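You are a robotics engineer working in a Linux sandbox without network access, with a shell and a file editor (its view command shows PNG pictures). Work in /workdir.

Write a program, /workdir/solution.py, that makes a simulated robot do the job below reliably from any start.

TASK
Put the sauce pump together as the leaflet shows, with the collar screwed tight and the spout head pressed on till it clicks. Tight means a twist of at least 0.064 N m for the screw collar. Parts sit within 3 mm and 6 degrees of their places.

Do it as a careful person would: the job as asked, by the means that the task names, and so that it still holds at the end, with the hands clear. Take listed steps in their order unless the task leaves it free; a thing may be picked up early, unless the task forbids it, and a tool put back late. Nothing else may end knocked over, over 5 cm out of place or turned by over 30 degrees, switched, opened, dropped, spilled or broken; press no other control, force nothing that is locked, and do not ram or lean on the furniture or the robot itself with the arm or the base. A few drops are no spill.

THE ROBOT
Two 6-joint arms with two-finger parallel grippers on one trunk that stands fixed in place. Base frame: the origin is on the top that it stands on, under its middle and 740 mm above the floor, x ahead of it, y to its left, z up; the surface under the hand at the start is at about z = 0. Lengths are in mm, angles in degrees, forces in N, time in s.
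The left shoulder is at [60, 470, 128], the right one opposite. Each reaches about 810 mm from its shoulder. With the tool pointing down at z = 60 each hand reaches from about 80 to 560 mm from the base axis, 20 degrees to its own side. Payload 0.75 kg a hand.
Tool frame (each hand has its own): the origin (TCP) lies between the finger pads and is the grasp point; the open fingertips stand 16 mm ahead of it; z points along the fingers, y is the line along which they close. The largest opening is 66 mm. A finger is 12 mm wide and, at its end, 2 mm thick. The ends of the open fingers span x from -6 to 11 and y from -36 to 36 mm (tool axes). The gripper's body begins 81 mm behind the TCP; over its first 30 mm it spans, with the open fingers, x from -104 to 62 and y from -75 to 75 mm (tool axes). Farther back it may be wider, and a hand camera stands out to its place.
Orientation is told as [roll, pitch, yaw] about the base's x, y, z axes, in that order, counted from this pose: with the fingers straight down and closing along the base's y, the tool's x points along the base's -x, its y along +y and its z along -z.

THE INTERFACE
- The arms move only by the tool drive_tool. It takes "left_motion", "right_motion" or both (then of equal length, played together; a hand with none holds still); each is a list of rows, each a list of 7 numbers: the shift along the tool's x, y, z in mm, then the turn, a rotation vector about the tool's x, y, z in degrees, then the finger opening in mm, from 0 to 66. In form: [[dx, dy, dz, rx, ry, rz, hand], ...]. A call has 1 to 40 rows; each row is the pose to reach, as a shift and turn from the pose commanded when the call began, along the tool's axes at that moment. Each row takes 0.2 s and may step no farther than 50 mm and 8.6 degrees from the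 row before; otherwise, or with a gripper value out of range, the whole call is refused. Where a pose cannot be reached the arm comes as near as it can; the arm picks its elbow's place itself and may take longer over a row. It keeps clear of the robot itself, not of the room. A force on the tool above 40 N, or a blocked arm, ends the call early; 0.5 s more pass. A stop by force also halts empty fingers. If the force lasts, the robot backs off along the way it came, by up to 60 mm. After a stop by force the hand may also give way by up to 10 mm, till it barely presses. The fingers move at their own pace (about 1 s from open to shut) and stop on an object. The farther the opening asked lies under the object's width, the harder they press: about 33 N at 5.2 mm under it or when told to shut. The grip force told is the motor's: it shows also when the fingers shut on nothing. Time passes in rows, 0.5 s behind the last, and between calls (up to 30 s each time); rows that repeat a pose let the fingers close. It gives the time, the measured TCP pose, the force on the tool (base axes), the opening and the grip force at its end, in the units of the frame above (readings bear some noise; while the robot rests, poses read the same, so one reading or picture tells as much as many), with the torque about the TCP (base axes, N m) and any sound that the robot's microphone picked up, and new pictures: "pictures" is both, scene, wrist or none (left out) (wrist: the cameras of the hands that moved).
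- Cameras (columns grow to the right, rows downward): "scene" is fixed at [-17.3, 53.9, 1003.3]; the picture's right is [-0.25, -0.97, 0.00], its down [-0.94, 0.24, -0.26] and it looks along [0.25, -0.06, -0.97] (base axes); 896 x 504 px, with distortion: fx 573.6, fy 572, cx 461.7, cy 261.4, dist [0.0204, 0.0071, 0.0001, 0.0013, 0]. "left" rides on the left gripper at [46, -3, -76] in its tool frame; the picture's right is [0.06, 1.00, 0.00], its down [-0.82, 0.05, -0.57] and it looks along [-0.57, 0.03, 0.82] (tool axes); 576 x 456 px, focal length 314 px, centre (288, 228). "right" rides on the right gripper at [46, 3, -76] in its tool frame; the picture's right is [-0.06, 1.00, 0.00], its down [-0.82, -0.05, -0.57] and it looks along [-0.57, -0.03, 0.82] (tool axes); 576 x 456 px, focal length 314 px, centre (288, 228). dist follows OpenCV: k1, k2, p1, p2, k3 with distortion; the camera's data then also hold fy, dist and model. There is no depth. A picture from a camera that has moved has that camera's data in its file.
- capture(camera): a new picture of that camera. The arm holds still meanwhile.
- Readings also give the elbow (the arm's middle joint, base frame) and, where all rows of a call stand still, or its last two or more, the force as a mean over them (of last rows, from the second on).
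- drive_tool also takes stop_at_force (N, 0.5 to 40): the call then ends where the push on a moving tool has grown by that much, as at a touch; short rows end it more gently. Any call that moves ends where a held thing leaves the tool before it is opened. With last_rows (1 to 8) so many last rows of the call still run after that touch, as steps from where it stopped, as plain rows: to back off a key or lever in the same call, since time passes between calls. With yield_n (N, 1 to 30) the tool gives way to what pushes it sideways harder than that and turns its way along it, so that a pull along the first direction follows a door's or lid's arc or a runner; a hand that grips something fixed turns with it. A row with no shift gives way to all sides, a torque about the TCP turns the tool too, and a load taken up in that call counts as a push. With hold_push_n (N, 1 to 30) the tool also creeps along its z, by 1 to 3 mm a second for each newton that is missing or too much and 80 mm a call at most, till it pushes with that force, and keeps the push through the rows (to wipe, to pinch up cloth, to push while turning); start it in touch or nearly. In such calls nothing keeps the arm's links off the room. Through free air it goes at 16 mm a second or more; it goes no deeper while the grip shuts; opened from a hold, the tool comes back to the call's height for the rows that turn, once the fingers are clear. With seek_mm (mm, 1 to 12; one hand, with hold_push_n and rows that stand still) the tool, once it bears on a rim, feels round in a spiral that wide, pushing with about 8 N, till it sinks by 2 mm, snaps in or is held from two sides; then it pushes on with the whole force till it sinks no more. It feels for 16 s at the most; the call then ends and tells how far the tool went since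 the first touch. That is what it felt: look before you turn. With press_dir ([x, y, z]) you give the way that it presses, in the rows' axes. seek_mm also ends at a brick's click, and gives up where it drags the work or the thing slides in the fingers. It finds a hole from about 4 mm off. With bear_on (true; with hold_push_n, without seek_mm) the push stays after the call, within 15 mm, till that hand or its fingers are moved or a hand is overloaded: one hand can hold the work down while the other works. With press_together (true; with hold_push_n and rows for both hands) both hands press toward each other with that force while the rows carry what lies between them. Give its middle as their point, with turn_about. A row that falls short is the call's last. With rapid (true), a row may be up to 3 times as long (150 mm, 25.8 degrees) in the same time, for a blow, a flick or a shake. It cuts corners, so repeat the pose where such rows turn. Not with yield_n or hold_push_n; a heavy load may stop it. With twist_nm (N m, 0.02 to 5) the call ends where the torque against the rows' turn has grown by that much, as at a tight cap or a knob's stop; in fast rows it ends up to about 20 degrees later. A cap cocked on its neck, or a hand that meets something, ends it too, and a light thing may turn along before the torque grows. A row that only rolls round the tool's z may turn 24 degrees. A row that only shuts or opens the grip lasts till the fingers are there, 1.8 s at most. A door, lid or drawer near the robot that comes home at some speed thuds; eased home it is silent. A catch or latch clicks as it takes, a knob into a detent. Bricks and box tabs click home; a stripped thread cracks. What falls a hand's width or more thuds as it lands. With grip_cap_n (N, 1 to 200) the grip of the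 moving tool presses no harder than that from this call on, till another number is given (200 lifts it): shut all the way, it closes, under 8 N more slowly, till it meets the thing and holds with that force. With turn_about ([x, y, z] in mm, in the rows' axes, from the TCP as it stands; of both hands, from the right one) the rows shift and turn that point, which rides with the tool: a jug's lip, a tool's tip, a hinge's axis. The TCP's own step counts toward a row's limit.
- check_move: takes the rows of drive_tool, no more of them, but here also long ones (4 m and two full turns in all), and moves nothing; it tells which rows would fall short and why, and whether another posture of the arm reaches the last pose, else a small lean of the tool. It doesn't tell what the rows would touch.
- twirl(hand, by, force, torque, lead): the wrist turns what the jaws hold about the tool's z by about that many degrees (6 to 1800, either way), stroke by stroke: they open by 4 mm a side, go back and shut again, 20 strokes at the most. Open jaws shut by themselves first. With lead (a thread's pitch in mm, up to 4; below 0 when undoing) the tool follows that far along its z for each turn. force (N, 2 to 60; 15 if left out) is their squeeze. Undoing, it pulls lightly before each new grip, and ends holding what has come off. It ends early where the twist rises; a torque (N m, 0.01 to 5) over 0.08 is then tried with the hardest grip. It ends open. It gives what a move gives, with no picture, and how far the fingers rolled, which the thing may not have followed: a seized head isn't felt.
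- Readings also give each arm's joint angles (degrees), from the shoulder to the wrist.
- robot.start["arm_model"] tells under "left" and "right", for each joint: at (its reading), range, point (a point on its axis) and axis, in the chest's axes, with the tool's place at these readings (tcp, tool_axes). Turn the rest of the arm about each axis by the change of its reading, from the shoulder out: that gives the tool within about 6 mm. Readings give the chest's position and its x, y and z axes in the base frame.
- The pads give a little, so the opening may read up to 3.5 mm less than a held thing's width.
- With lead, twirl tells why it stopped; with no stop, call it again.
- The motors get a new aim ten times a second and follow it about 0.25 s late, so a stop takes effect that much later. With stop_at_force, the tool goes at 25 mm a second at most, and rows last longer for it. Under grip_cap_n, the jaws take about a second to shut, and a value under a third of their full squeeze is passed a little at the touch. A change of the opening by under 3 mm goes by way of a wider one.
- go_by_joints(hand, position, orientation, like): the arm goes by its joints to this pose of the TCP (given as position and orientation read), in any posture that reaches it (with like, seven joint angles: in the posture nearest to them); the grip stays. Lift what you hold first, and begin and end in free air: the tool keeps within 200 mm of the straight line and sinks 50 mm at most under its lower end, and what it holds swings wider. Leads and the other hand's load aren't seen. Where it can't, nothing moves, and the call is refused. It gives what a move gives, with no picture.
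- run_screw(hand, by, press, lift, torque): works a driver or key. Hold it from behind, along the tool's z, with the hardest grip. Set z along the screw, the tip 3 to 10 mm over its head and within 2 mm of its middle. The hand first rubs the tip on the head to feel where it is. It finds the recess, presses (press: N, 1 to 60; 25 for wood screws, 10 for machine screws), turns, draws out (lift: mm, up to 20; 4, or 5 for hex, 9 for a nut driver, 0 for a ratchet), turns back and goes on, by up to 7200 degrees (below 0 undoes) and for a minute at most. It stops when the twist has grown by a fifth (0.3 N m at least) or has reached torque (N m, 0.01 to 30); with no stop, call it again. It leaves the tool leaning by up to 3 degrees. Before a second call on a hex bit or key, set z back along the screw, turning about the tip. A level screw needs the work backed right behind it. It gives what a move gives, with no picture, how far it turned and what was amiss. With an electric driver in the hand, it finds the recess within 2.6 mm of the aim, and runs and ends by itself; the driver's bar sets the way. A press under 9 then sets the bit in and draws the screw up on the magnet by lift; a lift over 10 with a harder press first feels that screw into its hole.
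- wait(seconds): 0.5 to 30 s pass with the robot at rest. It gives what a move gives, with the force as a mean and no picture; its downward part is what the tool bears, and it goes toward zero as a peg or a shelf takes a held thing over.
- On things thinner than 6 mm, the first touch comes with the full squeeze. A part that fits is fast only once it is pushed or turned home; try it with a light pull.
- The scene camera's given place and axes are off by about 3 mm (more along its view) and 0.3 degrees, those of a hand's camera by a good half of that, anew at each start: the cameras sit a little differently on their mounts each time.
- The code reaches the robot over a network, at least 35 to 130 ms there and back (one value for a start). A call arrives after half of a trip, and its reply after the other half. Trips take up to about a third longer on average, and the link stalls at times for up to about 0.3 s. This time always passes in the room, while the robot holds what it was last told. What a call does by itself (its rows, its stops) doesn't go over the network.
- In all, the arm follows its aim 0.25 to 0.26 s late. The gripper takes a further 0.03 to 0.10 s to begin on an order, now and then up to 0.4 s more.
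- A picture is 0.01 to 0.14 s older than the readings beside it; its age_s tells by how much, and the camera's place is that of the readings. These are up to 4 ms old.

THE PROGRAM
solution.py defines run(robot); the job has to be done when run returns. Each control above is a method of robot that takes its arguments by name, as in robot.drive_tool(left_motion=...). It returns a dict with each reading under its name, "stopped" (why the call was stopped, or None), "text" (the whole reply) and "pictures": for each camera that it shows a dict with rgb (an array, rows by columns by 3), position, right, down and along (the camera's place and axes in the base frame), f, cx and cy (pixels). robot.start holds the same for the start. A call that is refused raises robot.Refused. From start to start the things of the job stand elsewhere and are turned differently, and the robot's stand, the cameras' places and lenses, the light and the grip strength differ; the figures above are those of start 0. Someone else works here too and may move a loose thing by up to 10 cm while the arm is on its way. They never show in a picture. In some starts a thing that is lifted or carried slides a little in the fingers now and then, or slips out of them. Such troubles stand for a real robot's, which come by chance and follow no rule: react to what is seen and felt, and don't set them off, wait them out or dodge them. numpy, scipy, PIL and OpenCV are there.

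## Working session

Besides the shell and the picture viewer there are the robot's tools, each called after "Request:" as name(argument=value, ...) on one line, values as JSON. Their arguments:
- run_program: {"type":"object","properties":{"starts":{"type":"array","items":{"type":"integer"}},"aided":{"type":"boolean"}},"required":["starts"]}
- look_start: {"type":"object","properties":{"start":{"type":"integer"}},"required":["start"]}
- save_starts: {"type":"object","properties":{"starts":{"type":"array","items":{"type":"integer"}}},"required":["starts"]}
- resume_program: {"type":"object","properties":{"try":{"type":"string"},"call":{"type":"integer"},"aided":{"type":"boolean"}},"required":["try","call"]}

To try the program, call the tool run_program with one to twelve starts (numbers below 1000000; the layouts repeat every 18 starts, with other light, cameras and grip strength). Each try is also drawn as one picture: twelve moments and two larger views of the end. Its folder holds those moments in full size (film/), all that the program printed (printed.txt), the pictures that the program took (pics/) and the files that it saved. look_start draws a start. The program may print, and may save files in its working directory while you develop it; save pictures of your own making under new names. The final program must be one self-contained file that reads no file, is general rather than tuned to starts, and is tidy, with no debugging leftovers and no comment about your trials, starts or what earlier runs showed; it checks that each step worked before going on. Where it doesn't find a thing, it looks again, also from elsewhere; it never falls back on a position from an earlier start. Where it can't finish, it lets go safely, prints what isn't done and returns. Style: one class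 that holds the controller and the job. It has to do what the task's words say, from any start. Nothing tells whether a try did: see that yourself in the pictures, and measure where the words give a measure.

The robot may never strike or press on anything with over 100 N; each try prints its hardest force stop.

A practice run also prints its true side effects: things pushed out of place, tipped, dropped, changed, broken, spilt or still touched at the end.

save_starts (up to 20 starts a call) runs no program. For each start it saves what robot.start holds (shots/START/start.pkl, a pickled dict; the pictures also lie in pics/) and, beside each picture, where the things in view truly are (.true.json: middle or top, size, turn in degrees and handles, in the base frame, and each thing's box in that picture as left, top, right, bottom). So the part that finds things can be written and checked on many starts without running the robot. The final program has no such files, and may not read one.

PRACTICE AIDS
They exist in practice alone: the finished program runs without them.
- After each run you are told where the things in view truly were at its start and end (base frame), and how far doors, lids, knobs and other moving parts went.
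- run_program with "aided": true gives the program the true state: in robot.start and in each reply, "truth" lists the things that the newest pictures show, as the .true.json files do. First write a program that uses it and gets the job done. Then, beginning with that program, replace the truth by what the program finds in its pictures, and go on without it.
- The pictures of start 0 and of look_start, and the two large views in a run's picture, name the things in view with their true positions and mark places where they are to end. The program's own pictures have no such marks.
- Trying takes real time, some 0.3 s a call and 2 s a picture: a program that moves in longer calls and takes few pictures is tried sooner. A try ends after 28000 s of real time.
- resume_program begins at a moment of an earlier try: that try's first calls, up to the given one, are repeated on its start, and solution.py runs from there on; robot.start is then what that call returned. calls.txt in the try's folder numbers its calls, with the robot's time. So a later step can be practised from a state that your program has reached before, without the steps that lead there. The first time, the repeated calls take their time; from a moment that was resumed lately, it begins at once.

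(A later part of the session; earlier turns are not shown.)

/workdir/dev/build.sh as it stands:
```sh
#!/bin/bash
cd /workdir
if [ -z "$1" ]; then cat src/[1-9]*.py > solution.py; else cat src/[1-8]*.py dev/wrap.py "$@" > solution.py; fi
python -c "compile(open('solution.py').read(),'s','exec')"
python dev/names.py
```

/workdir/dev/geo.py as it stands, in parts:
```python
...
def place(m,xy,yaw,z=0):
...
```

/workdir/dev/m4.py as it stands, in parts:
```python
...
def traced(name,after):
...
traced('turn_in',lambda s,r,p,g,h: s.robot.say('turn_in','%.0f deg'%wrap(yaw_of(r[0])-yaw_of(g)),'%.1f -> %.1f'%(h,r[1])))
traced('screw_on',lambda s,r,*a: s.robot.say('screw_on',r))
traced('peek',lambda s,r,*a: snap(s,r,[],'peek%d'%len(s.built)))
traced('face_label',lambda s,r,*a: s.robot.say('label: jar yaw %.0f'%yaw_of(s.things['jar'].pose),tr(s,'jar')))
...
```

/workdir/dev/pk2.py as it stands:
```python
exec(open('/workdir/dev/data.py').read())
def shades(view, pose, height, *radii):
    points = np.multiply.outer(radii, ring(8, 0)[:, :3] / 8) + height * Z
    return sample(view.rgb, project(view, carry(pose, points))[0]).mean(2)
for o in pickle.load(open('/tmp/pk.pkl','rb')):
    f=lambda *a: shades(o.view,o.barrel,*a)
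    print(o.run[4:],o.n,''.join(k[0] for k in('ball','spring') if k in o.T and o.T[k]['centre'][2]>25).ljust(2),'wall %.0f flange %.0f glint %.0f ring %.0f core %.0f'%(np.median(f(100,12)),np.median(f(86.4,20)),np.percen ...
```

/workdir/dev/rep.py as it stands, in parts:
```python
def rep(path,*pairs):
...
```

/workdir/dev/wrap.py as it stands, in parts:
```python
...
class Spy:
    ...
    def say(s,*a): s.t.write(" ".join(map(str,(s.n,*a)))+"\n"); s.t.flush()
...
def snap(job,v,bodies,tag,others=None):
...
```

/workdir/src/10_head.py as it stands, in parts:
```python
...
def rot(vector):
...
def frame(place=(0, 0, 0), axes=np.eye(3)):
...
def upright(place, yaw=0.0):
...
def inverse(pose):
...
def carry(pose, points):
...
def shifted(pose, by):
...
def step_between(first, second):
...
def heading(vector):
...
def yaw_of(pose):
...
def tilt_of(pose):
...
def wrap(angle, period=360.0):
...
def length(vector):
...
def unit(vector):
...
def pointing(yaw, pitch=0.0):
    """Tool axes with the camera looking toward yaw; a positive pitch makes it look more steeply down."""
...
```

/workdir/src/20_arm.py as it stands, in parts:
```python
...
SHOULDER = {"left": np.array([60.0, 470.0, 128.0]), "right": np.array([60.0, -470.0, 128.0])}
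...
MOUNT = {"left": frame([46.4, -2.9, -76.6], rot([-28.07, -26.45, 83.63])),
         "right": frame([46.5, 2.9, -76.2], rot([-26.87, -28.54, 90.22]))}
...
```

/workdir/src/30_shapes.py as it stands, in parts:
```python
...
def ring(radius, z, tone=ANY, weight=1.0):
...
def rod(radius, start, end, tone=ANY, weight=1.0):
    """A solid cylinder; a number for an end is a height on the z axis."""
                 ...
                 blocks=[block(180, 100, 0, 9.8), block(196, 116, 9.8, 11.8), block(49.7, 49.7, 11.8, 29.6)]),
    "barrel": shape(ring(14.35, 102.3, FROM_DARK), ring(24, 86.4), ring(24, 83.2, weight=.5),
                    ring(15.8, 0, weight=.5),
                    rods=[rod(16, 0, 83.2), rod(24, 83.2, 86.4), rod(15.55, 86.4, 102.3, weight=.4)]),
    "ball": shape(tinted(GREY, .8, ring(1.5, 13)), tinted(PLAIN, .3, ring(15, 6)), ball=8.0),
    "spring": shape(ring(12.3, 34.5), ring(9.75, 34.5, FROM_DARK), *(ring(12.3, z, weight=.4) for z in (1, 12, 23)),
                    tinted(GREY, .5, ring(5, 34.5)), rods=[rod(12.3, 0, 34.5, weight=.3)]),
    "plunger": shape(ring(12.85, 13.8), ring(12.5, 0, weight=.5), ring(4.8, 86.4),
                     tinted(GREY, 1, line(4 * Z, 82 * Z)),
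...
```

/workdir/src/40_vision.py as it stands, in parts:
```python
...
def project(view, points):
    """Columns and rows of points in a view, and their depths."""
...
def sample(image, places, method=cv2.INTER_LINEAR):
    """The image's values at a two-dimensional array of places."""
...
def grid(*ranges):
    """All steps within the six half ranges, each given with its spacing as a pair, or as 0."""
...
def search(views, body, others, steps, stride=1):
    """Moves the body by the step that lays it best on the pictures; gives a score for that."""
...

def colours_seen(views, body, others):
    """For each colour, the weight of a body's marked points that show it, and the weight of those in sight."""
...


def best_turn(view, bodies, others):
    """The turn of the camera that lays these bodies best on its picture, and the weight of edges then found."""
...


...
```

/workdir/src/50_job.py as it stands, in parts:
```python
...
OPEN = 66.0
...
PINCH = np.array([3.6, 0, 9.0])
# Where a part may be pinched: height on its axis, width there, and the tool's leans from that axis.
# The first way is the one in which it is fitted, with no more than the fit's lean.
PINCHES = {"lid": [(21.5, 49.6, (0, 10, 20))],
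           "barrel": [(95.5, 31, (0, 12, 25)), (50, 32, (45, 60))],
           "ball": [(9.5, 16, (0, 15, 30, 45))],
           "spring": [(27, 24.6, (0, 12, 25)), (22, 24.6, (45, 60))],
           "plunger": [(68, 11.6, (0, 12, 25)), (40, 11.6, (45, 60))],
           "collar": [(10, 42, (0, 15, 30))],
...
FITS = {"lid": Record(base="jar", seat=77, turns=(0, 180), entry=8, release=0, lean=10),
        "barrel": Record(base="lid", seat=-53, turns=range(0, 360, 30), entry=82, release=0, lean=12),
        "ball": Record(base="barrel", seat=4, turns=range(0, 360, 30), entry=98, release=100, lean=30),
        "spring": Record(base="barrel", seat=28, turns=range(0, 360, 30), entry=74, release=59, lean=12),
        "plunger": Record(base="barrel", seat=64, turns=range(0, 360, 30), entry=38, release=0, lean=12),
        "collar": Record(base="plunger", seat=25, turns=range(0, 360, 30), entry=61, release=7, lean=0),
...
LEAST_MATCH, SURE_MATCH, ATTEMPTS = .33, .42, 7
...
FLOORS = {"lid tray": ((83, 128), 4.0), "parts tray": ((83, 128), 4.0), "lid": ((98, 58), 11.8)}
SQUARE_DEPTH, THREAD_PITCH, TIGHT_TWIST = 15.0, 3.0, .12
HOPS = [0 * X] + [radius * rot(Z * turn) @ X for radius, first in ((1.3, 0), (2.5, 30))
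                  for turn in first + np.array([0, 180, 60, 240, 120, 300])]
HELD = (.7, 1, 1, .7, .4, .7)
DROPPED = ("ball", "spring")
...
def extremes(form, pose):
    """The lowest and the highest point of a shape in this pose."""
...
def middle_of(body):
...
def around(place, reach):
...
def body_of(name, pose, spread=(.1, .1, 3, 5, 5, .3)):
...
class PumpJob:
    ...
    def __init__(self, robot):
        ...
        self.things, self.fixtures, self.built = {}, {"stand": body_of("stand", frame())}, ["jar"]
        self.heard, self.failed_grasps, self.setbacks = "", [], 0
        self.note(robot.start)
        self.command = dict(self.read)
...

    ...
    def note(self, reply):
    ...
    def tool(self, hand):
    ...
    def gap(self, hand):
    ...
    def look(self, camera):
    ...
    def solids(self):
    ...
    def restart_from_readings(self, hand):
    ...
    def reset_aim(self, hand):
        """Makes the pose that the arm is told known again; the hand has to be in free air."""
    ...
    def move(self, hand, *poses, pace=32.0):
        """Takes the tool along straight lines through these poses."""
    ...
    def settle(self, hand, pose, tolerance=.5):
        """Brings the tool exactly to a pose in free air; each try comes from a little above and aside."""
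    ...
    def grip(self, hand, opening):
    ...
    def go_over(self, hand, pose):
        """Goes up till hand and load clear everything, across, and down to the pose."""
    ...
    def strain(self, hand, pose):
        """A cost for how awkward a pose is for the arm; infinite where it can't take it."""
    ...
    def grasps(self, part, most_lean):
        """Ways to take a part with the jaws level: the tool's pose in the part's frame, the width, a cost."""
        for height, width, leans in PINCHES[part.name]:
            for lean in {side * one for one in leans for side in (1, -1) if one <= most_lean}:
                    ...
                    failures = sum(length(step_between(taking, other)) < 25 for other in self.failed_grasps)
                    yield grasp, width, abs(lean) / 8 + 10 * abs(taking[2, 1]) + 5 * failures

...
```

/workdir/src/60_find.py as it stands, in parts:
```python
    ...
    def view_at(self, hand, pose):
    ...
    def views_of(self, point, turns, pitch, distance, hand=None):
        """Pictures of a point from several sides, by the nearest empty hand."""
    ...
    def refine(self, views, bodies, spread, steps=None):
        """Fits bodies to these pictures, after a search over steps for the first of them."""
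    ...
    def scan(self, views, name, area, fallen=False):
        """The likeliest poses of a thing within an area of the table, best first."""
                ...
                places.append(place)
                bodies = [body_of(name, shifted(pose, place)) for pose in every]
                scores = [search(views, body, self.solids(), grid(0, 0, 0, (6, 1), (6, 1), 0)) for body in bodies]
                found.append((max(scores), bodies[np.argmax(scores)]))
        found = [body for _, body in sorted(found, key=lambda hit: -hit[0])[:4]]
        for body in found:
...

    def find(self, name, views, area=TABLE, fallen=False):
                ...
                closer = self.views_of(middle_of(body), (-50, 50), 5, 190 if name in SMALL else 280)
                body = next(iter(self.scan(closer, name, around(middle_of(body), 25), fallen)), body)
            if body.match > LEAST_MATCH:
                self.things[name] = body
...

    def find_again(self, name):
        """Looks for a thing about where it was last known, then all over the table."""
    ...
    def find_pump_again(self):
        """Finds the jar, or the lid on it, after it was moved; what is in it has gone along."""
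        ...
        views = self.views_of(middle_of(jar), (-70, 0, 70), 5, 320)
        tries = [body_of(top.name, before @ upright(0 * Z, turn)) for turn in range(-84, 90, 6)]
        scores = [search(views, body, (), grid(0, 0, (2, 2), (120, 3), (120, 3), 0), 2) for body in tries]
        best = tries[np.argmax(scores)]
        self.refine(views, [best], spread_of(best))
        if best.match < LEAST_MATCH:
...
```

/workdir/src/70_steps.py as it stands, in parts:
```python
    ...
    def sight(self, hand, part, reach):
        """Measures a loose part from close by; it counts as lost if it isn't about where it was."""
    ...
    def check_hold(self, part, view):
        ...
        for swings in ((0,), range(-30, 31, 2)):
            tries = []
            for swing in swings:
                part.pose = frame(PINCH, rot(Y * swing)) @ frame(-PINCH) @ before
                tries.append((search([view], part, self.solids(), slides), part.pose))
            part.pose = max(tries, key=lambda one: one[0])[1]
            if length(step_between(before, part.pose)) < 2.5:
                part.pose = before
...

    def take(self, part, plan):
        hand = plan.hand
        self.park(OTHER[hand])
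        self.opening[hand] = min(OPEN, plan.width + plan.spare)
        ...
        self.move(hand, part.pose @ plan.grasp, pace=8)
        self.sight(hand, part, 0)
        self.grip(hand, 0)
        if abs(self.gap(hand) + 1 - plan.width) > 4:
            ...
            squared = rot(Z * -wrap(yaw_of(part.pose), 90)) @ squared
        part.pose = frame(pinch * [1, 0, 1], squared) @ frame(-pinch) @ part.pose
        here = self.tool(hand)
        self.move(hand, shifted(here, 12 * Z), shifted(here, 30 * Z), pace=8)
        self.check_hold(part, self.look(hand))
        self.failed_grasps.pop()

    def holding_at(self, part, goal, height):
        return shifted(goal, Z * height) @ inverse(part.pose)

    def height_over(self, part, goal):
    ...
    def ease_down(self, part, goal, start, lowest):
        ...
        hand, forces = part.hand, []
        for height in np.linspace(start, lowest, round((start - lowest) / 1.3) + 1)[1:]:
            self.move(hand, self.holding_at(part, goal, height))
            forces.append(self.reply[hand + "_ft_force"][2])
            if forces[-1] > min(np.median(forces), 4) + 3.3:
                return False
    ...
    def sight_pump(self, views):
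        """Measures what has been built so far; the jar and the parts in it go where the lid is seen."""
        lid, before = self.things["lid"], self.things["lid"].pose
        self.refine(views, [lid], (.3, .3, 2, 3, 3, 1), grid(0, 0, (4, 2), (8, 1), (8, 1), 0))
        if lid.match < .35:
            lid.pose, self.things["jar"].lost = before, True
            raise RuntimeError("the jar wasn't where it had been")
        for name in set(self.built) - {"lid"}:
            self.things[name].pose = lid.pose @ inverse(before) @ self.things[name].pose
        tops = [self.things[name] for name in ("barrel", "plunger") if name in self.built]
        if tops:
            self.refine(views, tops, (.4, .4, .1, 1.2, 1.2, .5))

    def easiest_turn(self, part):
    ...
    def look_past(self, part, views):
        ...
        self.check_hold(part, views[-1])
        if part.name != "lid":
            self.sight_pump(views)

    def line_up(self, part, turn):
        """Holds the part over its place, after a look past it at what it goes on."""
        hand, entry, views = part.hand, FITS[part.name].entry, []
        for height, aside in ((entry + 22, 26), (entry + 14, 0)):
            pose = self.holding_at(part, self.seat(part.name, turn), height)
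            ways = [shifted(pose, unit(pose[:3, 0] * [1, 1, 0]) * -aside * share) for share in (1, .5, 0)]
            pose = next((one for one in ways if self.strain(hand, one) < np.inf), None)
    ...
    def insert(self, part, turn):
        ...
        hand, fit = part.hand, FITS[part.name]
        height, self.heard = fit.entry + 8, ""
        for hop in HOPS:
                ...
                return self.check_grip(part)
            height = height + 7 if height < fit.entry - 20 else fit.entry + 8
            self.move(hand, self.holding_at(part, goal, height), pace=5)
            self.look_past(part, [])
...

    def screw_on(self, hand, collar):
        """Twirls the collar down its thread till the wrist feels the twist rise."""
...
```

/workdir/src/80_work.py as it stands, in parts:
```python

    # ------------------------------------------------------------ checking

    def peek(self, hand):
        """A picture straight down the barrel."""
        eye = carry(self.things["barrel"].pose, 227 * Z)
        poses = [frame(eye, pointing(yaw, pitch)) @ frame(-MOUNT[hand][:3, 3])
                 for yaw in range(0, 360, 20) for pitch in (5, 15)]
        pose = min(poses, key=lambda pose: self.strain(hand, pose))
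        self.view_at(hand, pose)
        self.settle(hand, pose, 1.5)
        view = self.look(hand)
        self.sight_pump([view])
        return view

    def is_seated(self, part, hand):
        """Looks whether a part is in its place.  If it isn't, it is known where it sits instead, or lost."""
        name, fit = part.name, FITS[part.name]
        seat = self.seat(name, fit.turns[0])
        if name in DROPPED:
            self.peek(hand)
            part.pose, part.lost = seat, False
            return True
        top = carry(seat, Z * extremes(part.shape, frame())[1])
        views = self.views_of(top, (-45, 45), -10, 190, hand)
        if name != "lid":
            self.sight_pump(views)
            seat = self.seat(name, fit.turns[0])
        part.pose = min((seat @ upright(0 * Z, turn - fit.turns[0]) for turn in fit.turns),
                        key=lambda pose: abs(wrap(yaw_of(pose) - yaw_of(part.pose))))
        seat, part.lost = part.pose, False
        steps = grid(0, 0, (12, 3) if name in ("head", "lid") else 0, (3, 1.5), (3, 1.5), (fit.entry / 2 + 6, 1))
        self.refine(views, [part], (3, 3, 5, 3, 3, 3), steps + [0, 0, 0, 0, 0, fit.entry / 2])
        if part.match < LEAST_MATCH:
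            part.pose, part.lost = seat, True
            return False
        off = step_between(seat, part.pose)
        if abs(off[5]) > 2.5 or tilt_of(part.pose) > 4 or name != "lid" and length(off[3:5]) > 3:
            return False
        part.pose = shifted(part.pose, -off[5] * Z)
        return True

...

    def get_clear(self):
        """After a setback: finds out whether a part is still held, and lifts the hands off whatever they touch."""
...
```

```bash
cd /workdir; export OMP_NUM_THREADS=1; cat > /tmp/e.py <<'EOF'
exec(open('/workdir/dev/rep.py').read())
rep('src/30_shapes.py','ring(14.35, 102.3','ring(14.45, 102.3','ring(24, 86.4), ring(24, 83.2, weight=.5)','ring(24.05, 86.4), ring(24, 83.6, weight=.5)',
 'rod(16, 0, 83.2), rod(24, 83.2, 86.4), rod(15.55,','rod(16, 0, 83.6), rod(24, 83.6, 86.4), rod(15.7,','ring(12.5, 0, weight=.5)','ring(12.35, 0, weight=.5)',
 'ring(9.75, 34.5','ring(9.85, 34.5')
rep('src/50_job.py',
'''"spring": [(27, 24.6, (0, 12, 25)), (22, 24.6, (45, 60))],''','''"spring": [(21.5, 24.6, (0, 12, 25)), (29, 24.6, (0, 12, 25)), (22, 24.6, (45, 60))],''',
'''# The first way is the one in which it is fitted, with no more than the fit's lean.''','''# The earlier ways are the better ones.''',
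'entry=74, release=59','entry=74, release=63',
'''SQUARE_DEPTH, THREAD_PITCH, TIGHT_TWIST = 15.0, 3.0, .12''','''SQUARE_DEPTH, SPRING_FLATS, THREAD_PITCH, TIGHT_TWIST = 15.0, 10, 3.0, .12''',
'''np.array([0, 180, 60, 240, 120, 300])''','''np.array([180, 0, 120, 300, 240, 60])''',
'''        for height, width, leans in PINCHES[part.name]:''','''        for rank, (height, width, leans) in enumerate(PINCHES[part.name]):''',
'''abs(lean) / 8 + 10 * abs(taking[2, 1]) + 5 * failures''','''2 * rank + abs(lean) / 8 + 10 * abs(taking[2, 1]) + 5 * failures''',
'''        self.heard, self.failed_grasps, self.setbacks = "", [], 0
''','''        self.heard, self.failed_grasps, self.setbacks, self.fitter, self.tight = "", [], 0, "left", False
''')
rep('src/40_vision.py','''def best_turn(view''','''def shades(view, pose, height, *radii):
    """The picture's brightness round circles about a pose's axis, one row for each."""
    points = np.multiply.outer(radii, ring(8, 0)[:, :3] / 8) + height * Z
    return sample(view.rgb, project(view, carry(pose, points))[0]).mean(2)


def shows_inside(view, barrel, name):
    """Whether a picture down the barrel shows the ball's glint, or the spring's top coil round its dark core."""
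    wall, flange, core = (np.median(shades(view, barrel, *circles)) for circles in ((100, 12), (86, 20), (63, 5, 6, 7)))
    glint = np.percentile(shades(view, barrel, 16, 1, 2, 3, 4, 5), 92)
    coil = np.median(shades(view, barrel, 63, 9, 10, 11, 12, 13).max(0))
    return glint > 2 * wall if name == "ball" else coil > max(3 * core, .8 * glint) and wall < .8 * flange


def best_turn(view''')
rep('src/60_find.py','''                body = next(iter(self.scan(closer, name, around(middle_of(body), 25), fallen)), body)
''','''                body = next(iter(closer and self.scan(closer, name, around(middle_of(body), 25), fallen)), body)
''')
rep('src/70_steps.py',
'''    def take(self, part, plan):
        hand = plan.hand
        self.park''','''    def face_flats(self, part, plan):
        """Turns the grasp onto two of the spring's flats, between which it can't swing; trial grips find them."""
        waves, gaps = [], []
        for turn in (-12, 12, 0):
            self.move(plan.hand, part.pose @ upright(0 * Z, turn) @ plan.grasp, pace=8)
            self.grip(plan.hand, 0)
            phase = np.radians(SPRING_FLATS * heading(self.tool(plan.hand)[:3, 1]))
            waves.append([np.cos(phase), np.sin(phase), 1])
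            gaps.append(self.gap(plan.hand))
            self.grip(plan.hand, plan.width + plan.spare)
        narrowest = heading(-np.linalg.pinv(waves) @ gaps) / SPRING_FLATS
        turn = wrap(narrowest - heading((part.pose @ plan.grasp)[:3, 1]), 360 / SPRING_FLATS)
        plan.grasp = upright(0 * Z, turn) @ plan.grasp
        self.move(plan.hand, part.pose @ plan.grasp, pace=8)

    def pinch(self, part, plan):
        """Closes the fingers on a part, after looks at it on the way there."""
        hand = self.fitter = plan.hand
        self.park''',
'''        self.sight(hand, part, 0)
        self.grip(hand, 0)''','''        if part.name == "spring" and tilt_of(part.pose) < 5:
            self.face_flats(part, plan)
        self.sight(hand, part, 2)
        self.grip(hand, 0)''',
'''        part.pose = frame(pinch * [1, 0, 1], squared) @ frame(-pinch) @ part.pose
        here = self.tool(hand)
        self.move(hand, shifted(here, 12 * Z), shifted(here, 30 * Z), pace=8)
        self.check_hold(part, self.look(hand))
''','''        part.pose = frame(pinch * [1, 0, 1], squared) @ frame(-pinch) @ part.pose

    def take(self, part, plan):
        self.pinch(part, plan)
        here = self.tool(plan.hand)
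        self.move(plan.hand, shifted(here, 12 * Z), shifted(here, 30 * Z), pace=8)
        self.check_hold(part, self.look(plan.hand))
''',
'''round((start - lowest) / 1.3) + 1)''','''round((start - lowest) / 1.1) + 1)''',
'''min(np.median(forces), 4) + 3.3''','''min(np.median(forces), 4) + 3.1''',
'''        """Measures what has been built so far; the jar and the parts in it go where the lid is seen."""
        lid, before = self.things["lid"], self.things["lid"].pose
        self.refine(views, [lid], (.3, .3, 2, 3, 3, 1), grid(0, 0, (4, 2), (8, 1), (8, 1), 0))
        if lid.match < .35:
            lid.pose, self.things["jar"].lost = before, True
            raise RuntimeError("the jar wasn't where it had been")
        for name in set(self.built) - {"lid"}:
            self.things[name].pose = lid.pose @ inverse(before) @ self.things[name].pose
        tops = [self.things[name] for name in ("barrel", "plunger") if name in self.built]
        if tops:
            self.refine(views, tops, (.4, .4, .1, 1.2, 1.2, .5))
''','''        """Measures what has been built so far; once the lid is on, the jar and the parts go where that is seen."""
        cover = self.things[self.built[:2][-1]]
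        before = cover.pose
        self.refine(views, [cover], (.3, .3, 2, 3, 3, 1), grid(0, 0, (4, 2), (8, 1), (8, 1), 0))
        if cover.seen < 20 or cover.match < .35:
            cover.pose, self.things["jar"].lost = before, cover.seen >= 20
        if self.things["jar"].lost:
            raise RuntimeError("the jar wasn't where it had been")
        for name in set(self.built) - {cover.name}:
            self.things[name].pose = cover.pose @ inverse(before) @ self.things[name].pose
        tops = [self.things[name] for name in ("barrel", "plunger") if name in self.built]
        for part in tops:
            part.pose = shifted(part.pose, Z * (self.seat(part.name, 0) - part.pose)[2, 3])
        if tops:
            self.refine(views, tops, (.4, .4, .1, 1.2, 1.2, .15))
''',
'''        if part.name != "lid":
            self.sight_pump(views)

''','''        self.sight_pump(views)

''',
'''        for height, aside in ((entry + 22, 26), (entry + 14, 0)):
            pose = self.holding_at(part, self.seat(part.name, turn), height)
            ways = [shifted(pose, unit(pose[:3, 0] * [1, 1, 0]) * -aside * share) for share in (1, .5, 0)]''',
'''        for height, aside in ((48, 140) if part.name == "lid" else (22, -26), (14, 0)):
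            pose = self.holding_at(part, self.seat(part.name, turn), entry + height)
            ways = [shifted(pose, unit(pose[:3, 0] * [1, 1, 0]) * aside * share) for share in (1, .7, .4, 0)]''',
'''        height, self.heard = fit.entry + 8, ""''','''        height, self.heard = fit.entry + 7, ""''',
'''else fit.entry + 8
''','''else fit.entry + 7
''')
s=open('/workdir/src/70_steps.py').read()
s=s[:s.index('    def screw_on(')]+'''    def put_in(self, part):
        """Brings a part from where it stands, or from the hand, to its place and lets it go there."""
        if part.hand and (part.name == "spring" or self.easiest_turn(part) is None):
            self.put_aside(part)
        if not part.hand:
            self.fetch(part)
        turn = self.easiest_turn(part)
        if turn is None:
            raise RuntimeError(f"the {part.name} couldn't be fitted as it was held")
        self.line_up(part, turn)
        self.insert(part, turn)
        self.release(part, 10 if part.name in DROPPED else 14)

    def screw_on(self, collar, cocked=False):
        """Twirls the collar down its thread till the wrist feels the twist rise; a cocked one is undone first."""
        hand, self.tight = self.fitter, False
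        pose = frame(collar.pose[:3, 3] + 19 * Z, pointing(heading(collar.pose[:3, 3] - SHOULDER[hand])))
        self.grip(hand, OPEN)
        if length(self.tool(hand)[:3, 3] - shifted(pose, 40 * Z)[:3, 3]) > 20:
            self.go_over(hand, shifted(pose, 40 * Z))
        self.settle(hand, shifted(pose, 30 * Z), 1.5)
        self.refine([self.look(hand)], [collar], (.5, .5, .1, 2, 2, 2))
        pose = frame(collar.pose[:3, 3] + 19 * Z, pose[:3, :3])
        self.settle(hand, shifted(pose, 22 * Z), .6)
        self.move(hand, pose, pace=8)
        if cocked:
            self.note(self.robot.twirl(hand=hand, by=-720, force=40, lead=-THREAD_PITCH))
        rolled = 0.0
        while rolled < 1300 and not (rolled and self.reply["stopped"]):
            self.note(self.robot.twirl(hand=hand, by=720, force=10, torque=TIGHT_TWIST, lead=THREAD_PITCH))
            rolled += max(90.0, self.reply["fingers rolled"])
        self.tight = "twist" in (self.reply["stopped"] or "")
        self.restart_from_readings(hand)
        self.move(hand, shifted(self.tool(hand), 25 * Z), shifted(self.tool(hand), 62 * Z), pace=12)
        self.reset_aim(hand)
        if not self.tight:
            raise RuntimeError("the collar didn't get tight")

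    def press_again(self, head):
        """Takes hold of the head where it sits on the stem, turns it toward the label and presses it home."""
        plan = self.plan_fit(head)
        if plan is None:
            raise RuntimeError("no way was found to take the head")
        self.pinch(head, plan)
        goal = self.seat("head", FITS["head"].turns[0])
        height, self.heard = self.height_over(head, goal), ""
        self.move(plan.hand, self.holding_at(head, goal, height), pace=8)
        self.press_home(head, goal, height)
        self.release(head)
'''
open('/workdir/src/70_steps.py','w').write(s)
s=open('/workdir/src/80_work.py').read()
s='''
    # ------------------------------------------------------------ checking

    def peek(self, hand):
        """A picture straight down the barrel."""
        eye = carry(self.things["barrel"].pose, 227 * Z)
        poses = [frame(eye, pointing(yaw, pitch)) @ frame(-MOUNT[hand][:3, 3])
                 for yaw in range(0, 360, 20) for pitch in (5, 15)]
        pose = sorted(poses, key=lambda pose: self.strain(hand, pose))[self.setbacks % 3 * 2]
        self.view_at(hand, pose)
        self.settle(hand, pose, 1.5)
        view = self.look(hand)
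        self.sight_pump([view])
        return view

    def find_in_mouth(self, part, views):
        """Looks for the spring standing or leaning in the barrel's mouth."""
        mouth, tries = carry(self.things["barrel"].pose, 104 * Z), []
        for tilt, turn in [(0, 0)] + [(tilt, turn) for tilt in (14, 28) for turn in range(0, 360, 30)]:
            part.pose = frame(mouth, rot(Z * turn) @ rot(Y * tilt)) @ frame(-8 * Z)
            tries.append((search(views, part, self.solids(), grid(0, 0, 0, (6, 1), (6, 1), (9, 1.5))), part.pose))
        part.pose = max(tries, key=lambda one: one[0])[1]
        self.refine(views, [part], (6, 6, 1, 3, 3, 3))
        part.lost = part.match < LEAST_MATCH

    def is_seated(self, part):
        """Looks whether a part is in its place.  If it isn't, it is known where it sits instead, or lost."""
        name, fit, hand = part.name, FITS[part.name], self.fitter
        if name in DROPPED:
            part.lost = True
            if shows_inside(self.peek(hand), self.things["barrel"].pose, name):
                part.pose, part.lost = self.seat(name, 0), False
                return True
            if name == "spring":
                self.find_in_mouth(part, self.views_of(carry(self.seat(name, 0), 85 * Z), (-45, 45), -10, 190, hand))
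            return False
        top = carry(self.seat(name, 0), Z * extremes(part.shape, frame())[1])
        views = self.views_of(top, (-45, 45), -10, 190, hand)
        if name != "lid":
            self.sight_pump(views)
        seat = min((self.seat(name, turn) for turn in fit.turns),
                   key=lambda pose: abs(wrap(yaw_of(pose) - yaw_of(part.pose))))
        part.pose, part.lost = seat, False
        turns = {"head": (45, 3), "lid": (12, 3)}.get(name, 0)
        steps = grid(0, 0, turns, (3, 1.5), (3, 1.5), (fit.entry / 2 + 6, 1))
        self.refine(views, [part], (3, 3, 5, 3, 3, 3), steps + [0, 0, 0, 0, 0, fit.entry / 2])
        if part.match < LEAST_MATCH:
            part.pose, part.lost = seat, True
            return False
        off = step_between(seat, part.pose)
        if abs(off[5]) > 2.5 or tilt_of(part.pose) > 4 or name != "lid" and max(length(off[3:5]), abs(off[2]) - 1) > 3:
            return False
        part.pose = shifted(part.pose, -off[5] * Z)
        return True

    def on_pump(self, part):
        """Whether a part was last let go or seen over its place."""
        return not part.hand and length((part.pose - self.seat(part.name, 0))[:2, 3]) < 14

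    # ------------------------------------------------------------ the job

    def fit(self, name):
        """Gets one part into its place from wherever it is now."""
        if self.things["jar"].lost:
            self.find_pump_again()
        seated = self.on_pump(self.things[name]) and self.is_seated(self.things[name])
        if self.things[name].lost:
            self.find_again(name)
        part = self.things[name]
        if name == "collar" and self.on_pump(part) and self.height_over(part, self.seat(name, 0)) < 12:
            self.screw_on(part, cocked=self.tight and not seated)
        elif name == "head" and self.on_pump(part) and self.height_over(part, self.seat(name, 0)) < 8:
            self.press_again(part)
        elif not seated:
            self.put_in(part)
            if name == "collar":
                self.screw_on(part)
        if not self.is_seated(part):
            raise RuntimeError(f"the {name} didn't sit in its place")
        self.built.append(name)

'''+s[s.index('    def get_clear('):]
open('/workdir/src/80_work.py','w').write(s)
rep('dev/m4.py',"traced('screw_on',lambda s,r,*a: s.robot.say('screw_on',r))","traced('screw_on',lambda s,r,*a,**k: s.robot.say('screw_on',s.tight,k))\n"
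"traced('pinch',lambda s,r,p,pl: s.robot.say('pinch',p.name,'gap',s.gap(pl.hand)))\n"
"traced('press_again',lambda s,r,p: s.robot.say('press_again',s.heard))",
"traced('peek',lambda s,r,*a: snap(s,r,[],'peek%d'%len(s.built)))",
"""def peeked(s,v,*a):
    snap(s,v,[],'peek%d'%len(s.built)); f=lambda *a: shades(v,s.things['barrel'].pose,*a)
    s.robot.say('peek',len(s.built),'wall %.0f flange %.0f glint %.0f ring %.0f core %.0f'%(np.median(f(100,12)),np.median(f(86.4,20)),np.percentile(f(16,1,2,3,4,5),92),np.median(f(63,9,10,11,12,13).max(0)),np.median(f(63,5,6,7))))
traced('peek',peeked)""")
EOF
python /tmp/e.py; cat > dev/full3.py <<'EOF'
ATTEMPTS=5
@safe
def run(job): job.work()
EOF
dev/build.sh dev/m4.py dev/full3.py; grep -n "PINCHES" src/*
```

```text
src/50_job.py:24:PINCHES = {"lid": [(21.5, 49.6, (0, 10, 20))],
src/50_job.py:352:        for rank, (height, width, leans) in enumerate(PINCHES[part.name]):
```

```bash
cd /workdir; export OMP_NUM_THREADS=1; cat > /tmp/e.py <<'EOF'
exec(open('/workdir/dev/rep.py').read())
rep('src/40_vision.py','''def colours_seen(views''','''def search_from(poses, views, body, others, steps, stride=1):
    """Searches from each of these poses and leaves the body where it lies best; gives the score there."""
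    tries = []
    for pose in poses:
        body.pose = pose
        tries.append((search(views, body, others, steps, stride), body.pose))
    score, body.pose = max(tries, key=lambda one: one[0])
    return score


def colours_seen(views''')
rep('src/60_find.py','''                bodies = [body_of(name, shifted(pose, place)) for pose in every]
                scores = [search(views, body, self.solids(), grid(0, 0, 0, (6, 1), (6, 1), 0)) for body in bodies]
                found.append((max(scores), bodies[np.argmax(scores)]))
''','''                body, poses = body_of(name, frame()), [shifted(pose, place) for pose in every]
                found.append((search_from(poses, views, body, self.solids(), grid(0, 0, 0, (6, 1), (6, 1), 0)), body))
''','''        tries = [body_of(top.name, before @ upright(0 * Z, turn)) for turn in range(-84, 90, 6)]
        scores = [search(views, body, (), grid(0, 0, (2, 2), (120, 3), (120, 3), 0), 2) for body in tries]
        best = tries[np.argmax(scores)]
''','''        best, poses = body_of(top.name, before), [before @ upright(0 * Z, turn) for turn in range(-84, 90, 6)]
        search_from(poses, views, best, (), grid(0, 0, (2, 2), (120, 3), (120, 3), 0), 2)
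''')
rep('src/70_steps.py','''            tries = []
            for swing in swings:
                part.pose = frame(PINCH, rot(Y * swing)) @ frame(-PINCH) @ before
                tries.append((search([view], part, self.solids(), slides), part.pose))
            part.pose = max(tries, key=lambda one: one[0])[1]
''','''            poses = [frame(PINCH, rot(Y * swing)) @ frame(-PINCH) @ before for swing in swings]
            search_from(poses, [view], part, self.solids(), slides)
''')
rep('src/80_work.py','''        mouth, tries = carry(self.things["barrel"].pose, 104 * Z), []
        for tilt, turn in [(0, 0)] + [(tilt, turn) for tilt in (14, 28) for turn in range(0, 360, 30)]:
            part.pose = frame(mouth, rot(Z * turn) @ rot(Y * tilt)) @ frame(-8 * Z)
            tries.append((search(views, part, self.solids(), grid(0, 0, 0, (6, 1), (6, 1), (9, 1.5))), part.pose))
        part.pose = max(tries, key=lambda one: one[0])[1]
''','''        poses = [frame(carry(self.things["barrel"].pose, 104 * Z), rot(Z * turn) @ rot(Y * tilt)) @ frame(-8 * Z)
                 for tilt in (2, 14, 28) for turn in range(0, 360, 30)]
        search_from(poses, views, part, self.solids(), grid(0, 0, 0, (6, 1), (6, 1), (9, 1.5)))
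''','''        part.pose, part.lost = seat, False
        turns = {"head": (45, 3), "lid": (12, 3)}.get(name, 0)
        steps = grid(0, 0, turns, (3, 1.5), (3, 1.5), (fit.entry / 2 + 6, 1))
        self.refine(views, [part], (3, 3, 5, 3, 3, 3), steps + [0, 0, 0, 0, 0, fit.entry / 2])
''','''        turns = {"head": range(0, 360, 4), "lid": range(-12, 13, 3)}.get(name, (0,))
        poses, part.lost = [seat @ upright(Z * (fit.entry // 2), turn) for turn in turns], False
        search_from(poses, views, part, self.solids(), grid(0, 0, 0, (3, 1.5), (3, 1.5), (fit.entry / 2 + 6, 1)))
        self.refine(views, [part], (3, 3, 5, 3, 3, 3))
''')
EOF
python /tmp/e.py; dev/build.sh dev/m4.py dev/full3.py; time python dev/replay.py 024_start14; tail -n 12 /tmp/rp/dev.txt | bash dev/c.sh 220
```

```text
DIVERGED at 61
end of log
40 scan barrel 19 t5 [441 40 51] y0 t0 m0.55 s897 | barrel:[440, 40, 51] z[0, 102] yaw27.0 tilt0
40 scan plunger 19 t4 [222 -170 47] y0 t0 m0.67 s611 | plunger:[222, -169, 47] z[4, 90] yaw-79.0 tilt0
40 scan spring 19 t5 [410 -59 22] y-0 t0 m0.48 s674 | [528 -323 20] y0 t0 m0.26 s438 | spring:[409, -59, 22] z[4, 40] yaw32.0 tilt0
40 scan ball 19 t6 [350 -145 11] y1 t0 m0.46 s364 | [526 -335 9] y-1 t0 m0.31 s165 | ball:[349, -144, 12] z[4, 20] yaw-173.0 tilt0
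46 label: jar yaw 85 jar:[259, 101, 43] z[0, 85] yaw85.0 tilt0
46 CHECKPOINT cal
46 plan lid left 0.4 22 [32. -6. 137. -1. 49. 27.] [258. 100. 77.] t0.1
48 sight lid by [0. 0. -0. -0.6 -0.1 0.3] m0.70 s181 at [266. 337.4 4.3] yaw177 tilt0.0 lid:[268, 337, 19] z[4, 33] yaw-3.0 tilt0
51 sight lid by [-0. 0.1 0. 0.1 0.1 0.4] m0.69 s180 at [266.1 337.5 4.4] yaw177 tilt0.1 lid:[268, 337, 19] z[4, 33] yaw-3.0 tilt0
56 sight lid by [-0. 0.1 0. -0.1 0.2 0.6] m0.68 s169 at [266. 337.7 4.6] yaw177 tilt0.1 lid:[268, 337, 19] z[4, 33] yaw-3.0 tilt0
57 pinch lid gap 49.6
59 check_hold lid by [0.1 0.1 0.3 -0.1 0.1 0.3] m0.65 s143 at [264.7 335.3 35.4] yaw177 tilt0.2 in [2.8 0.1 29.9] lid:[266, 335, 50] z[35, 65] yaw-3.0 tilt0
real	1m18.525s
user	1m15.634s
sys	0m1.129s
```

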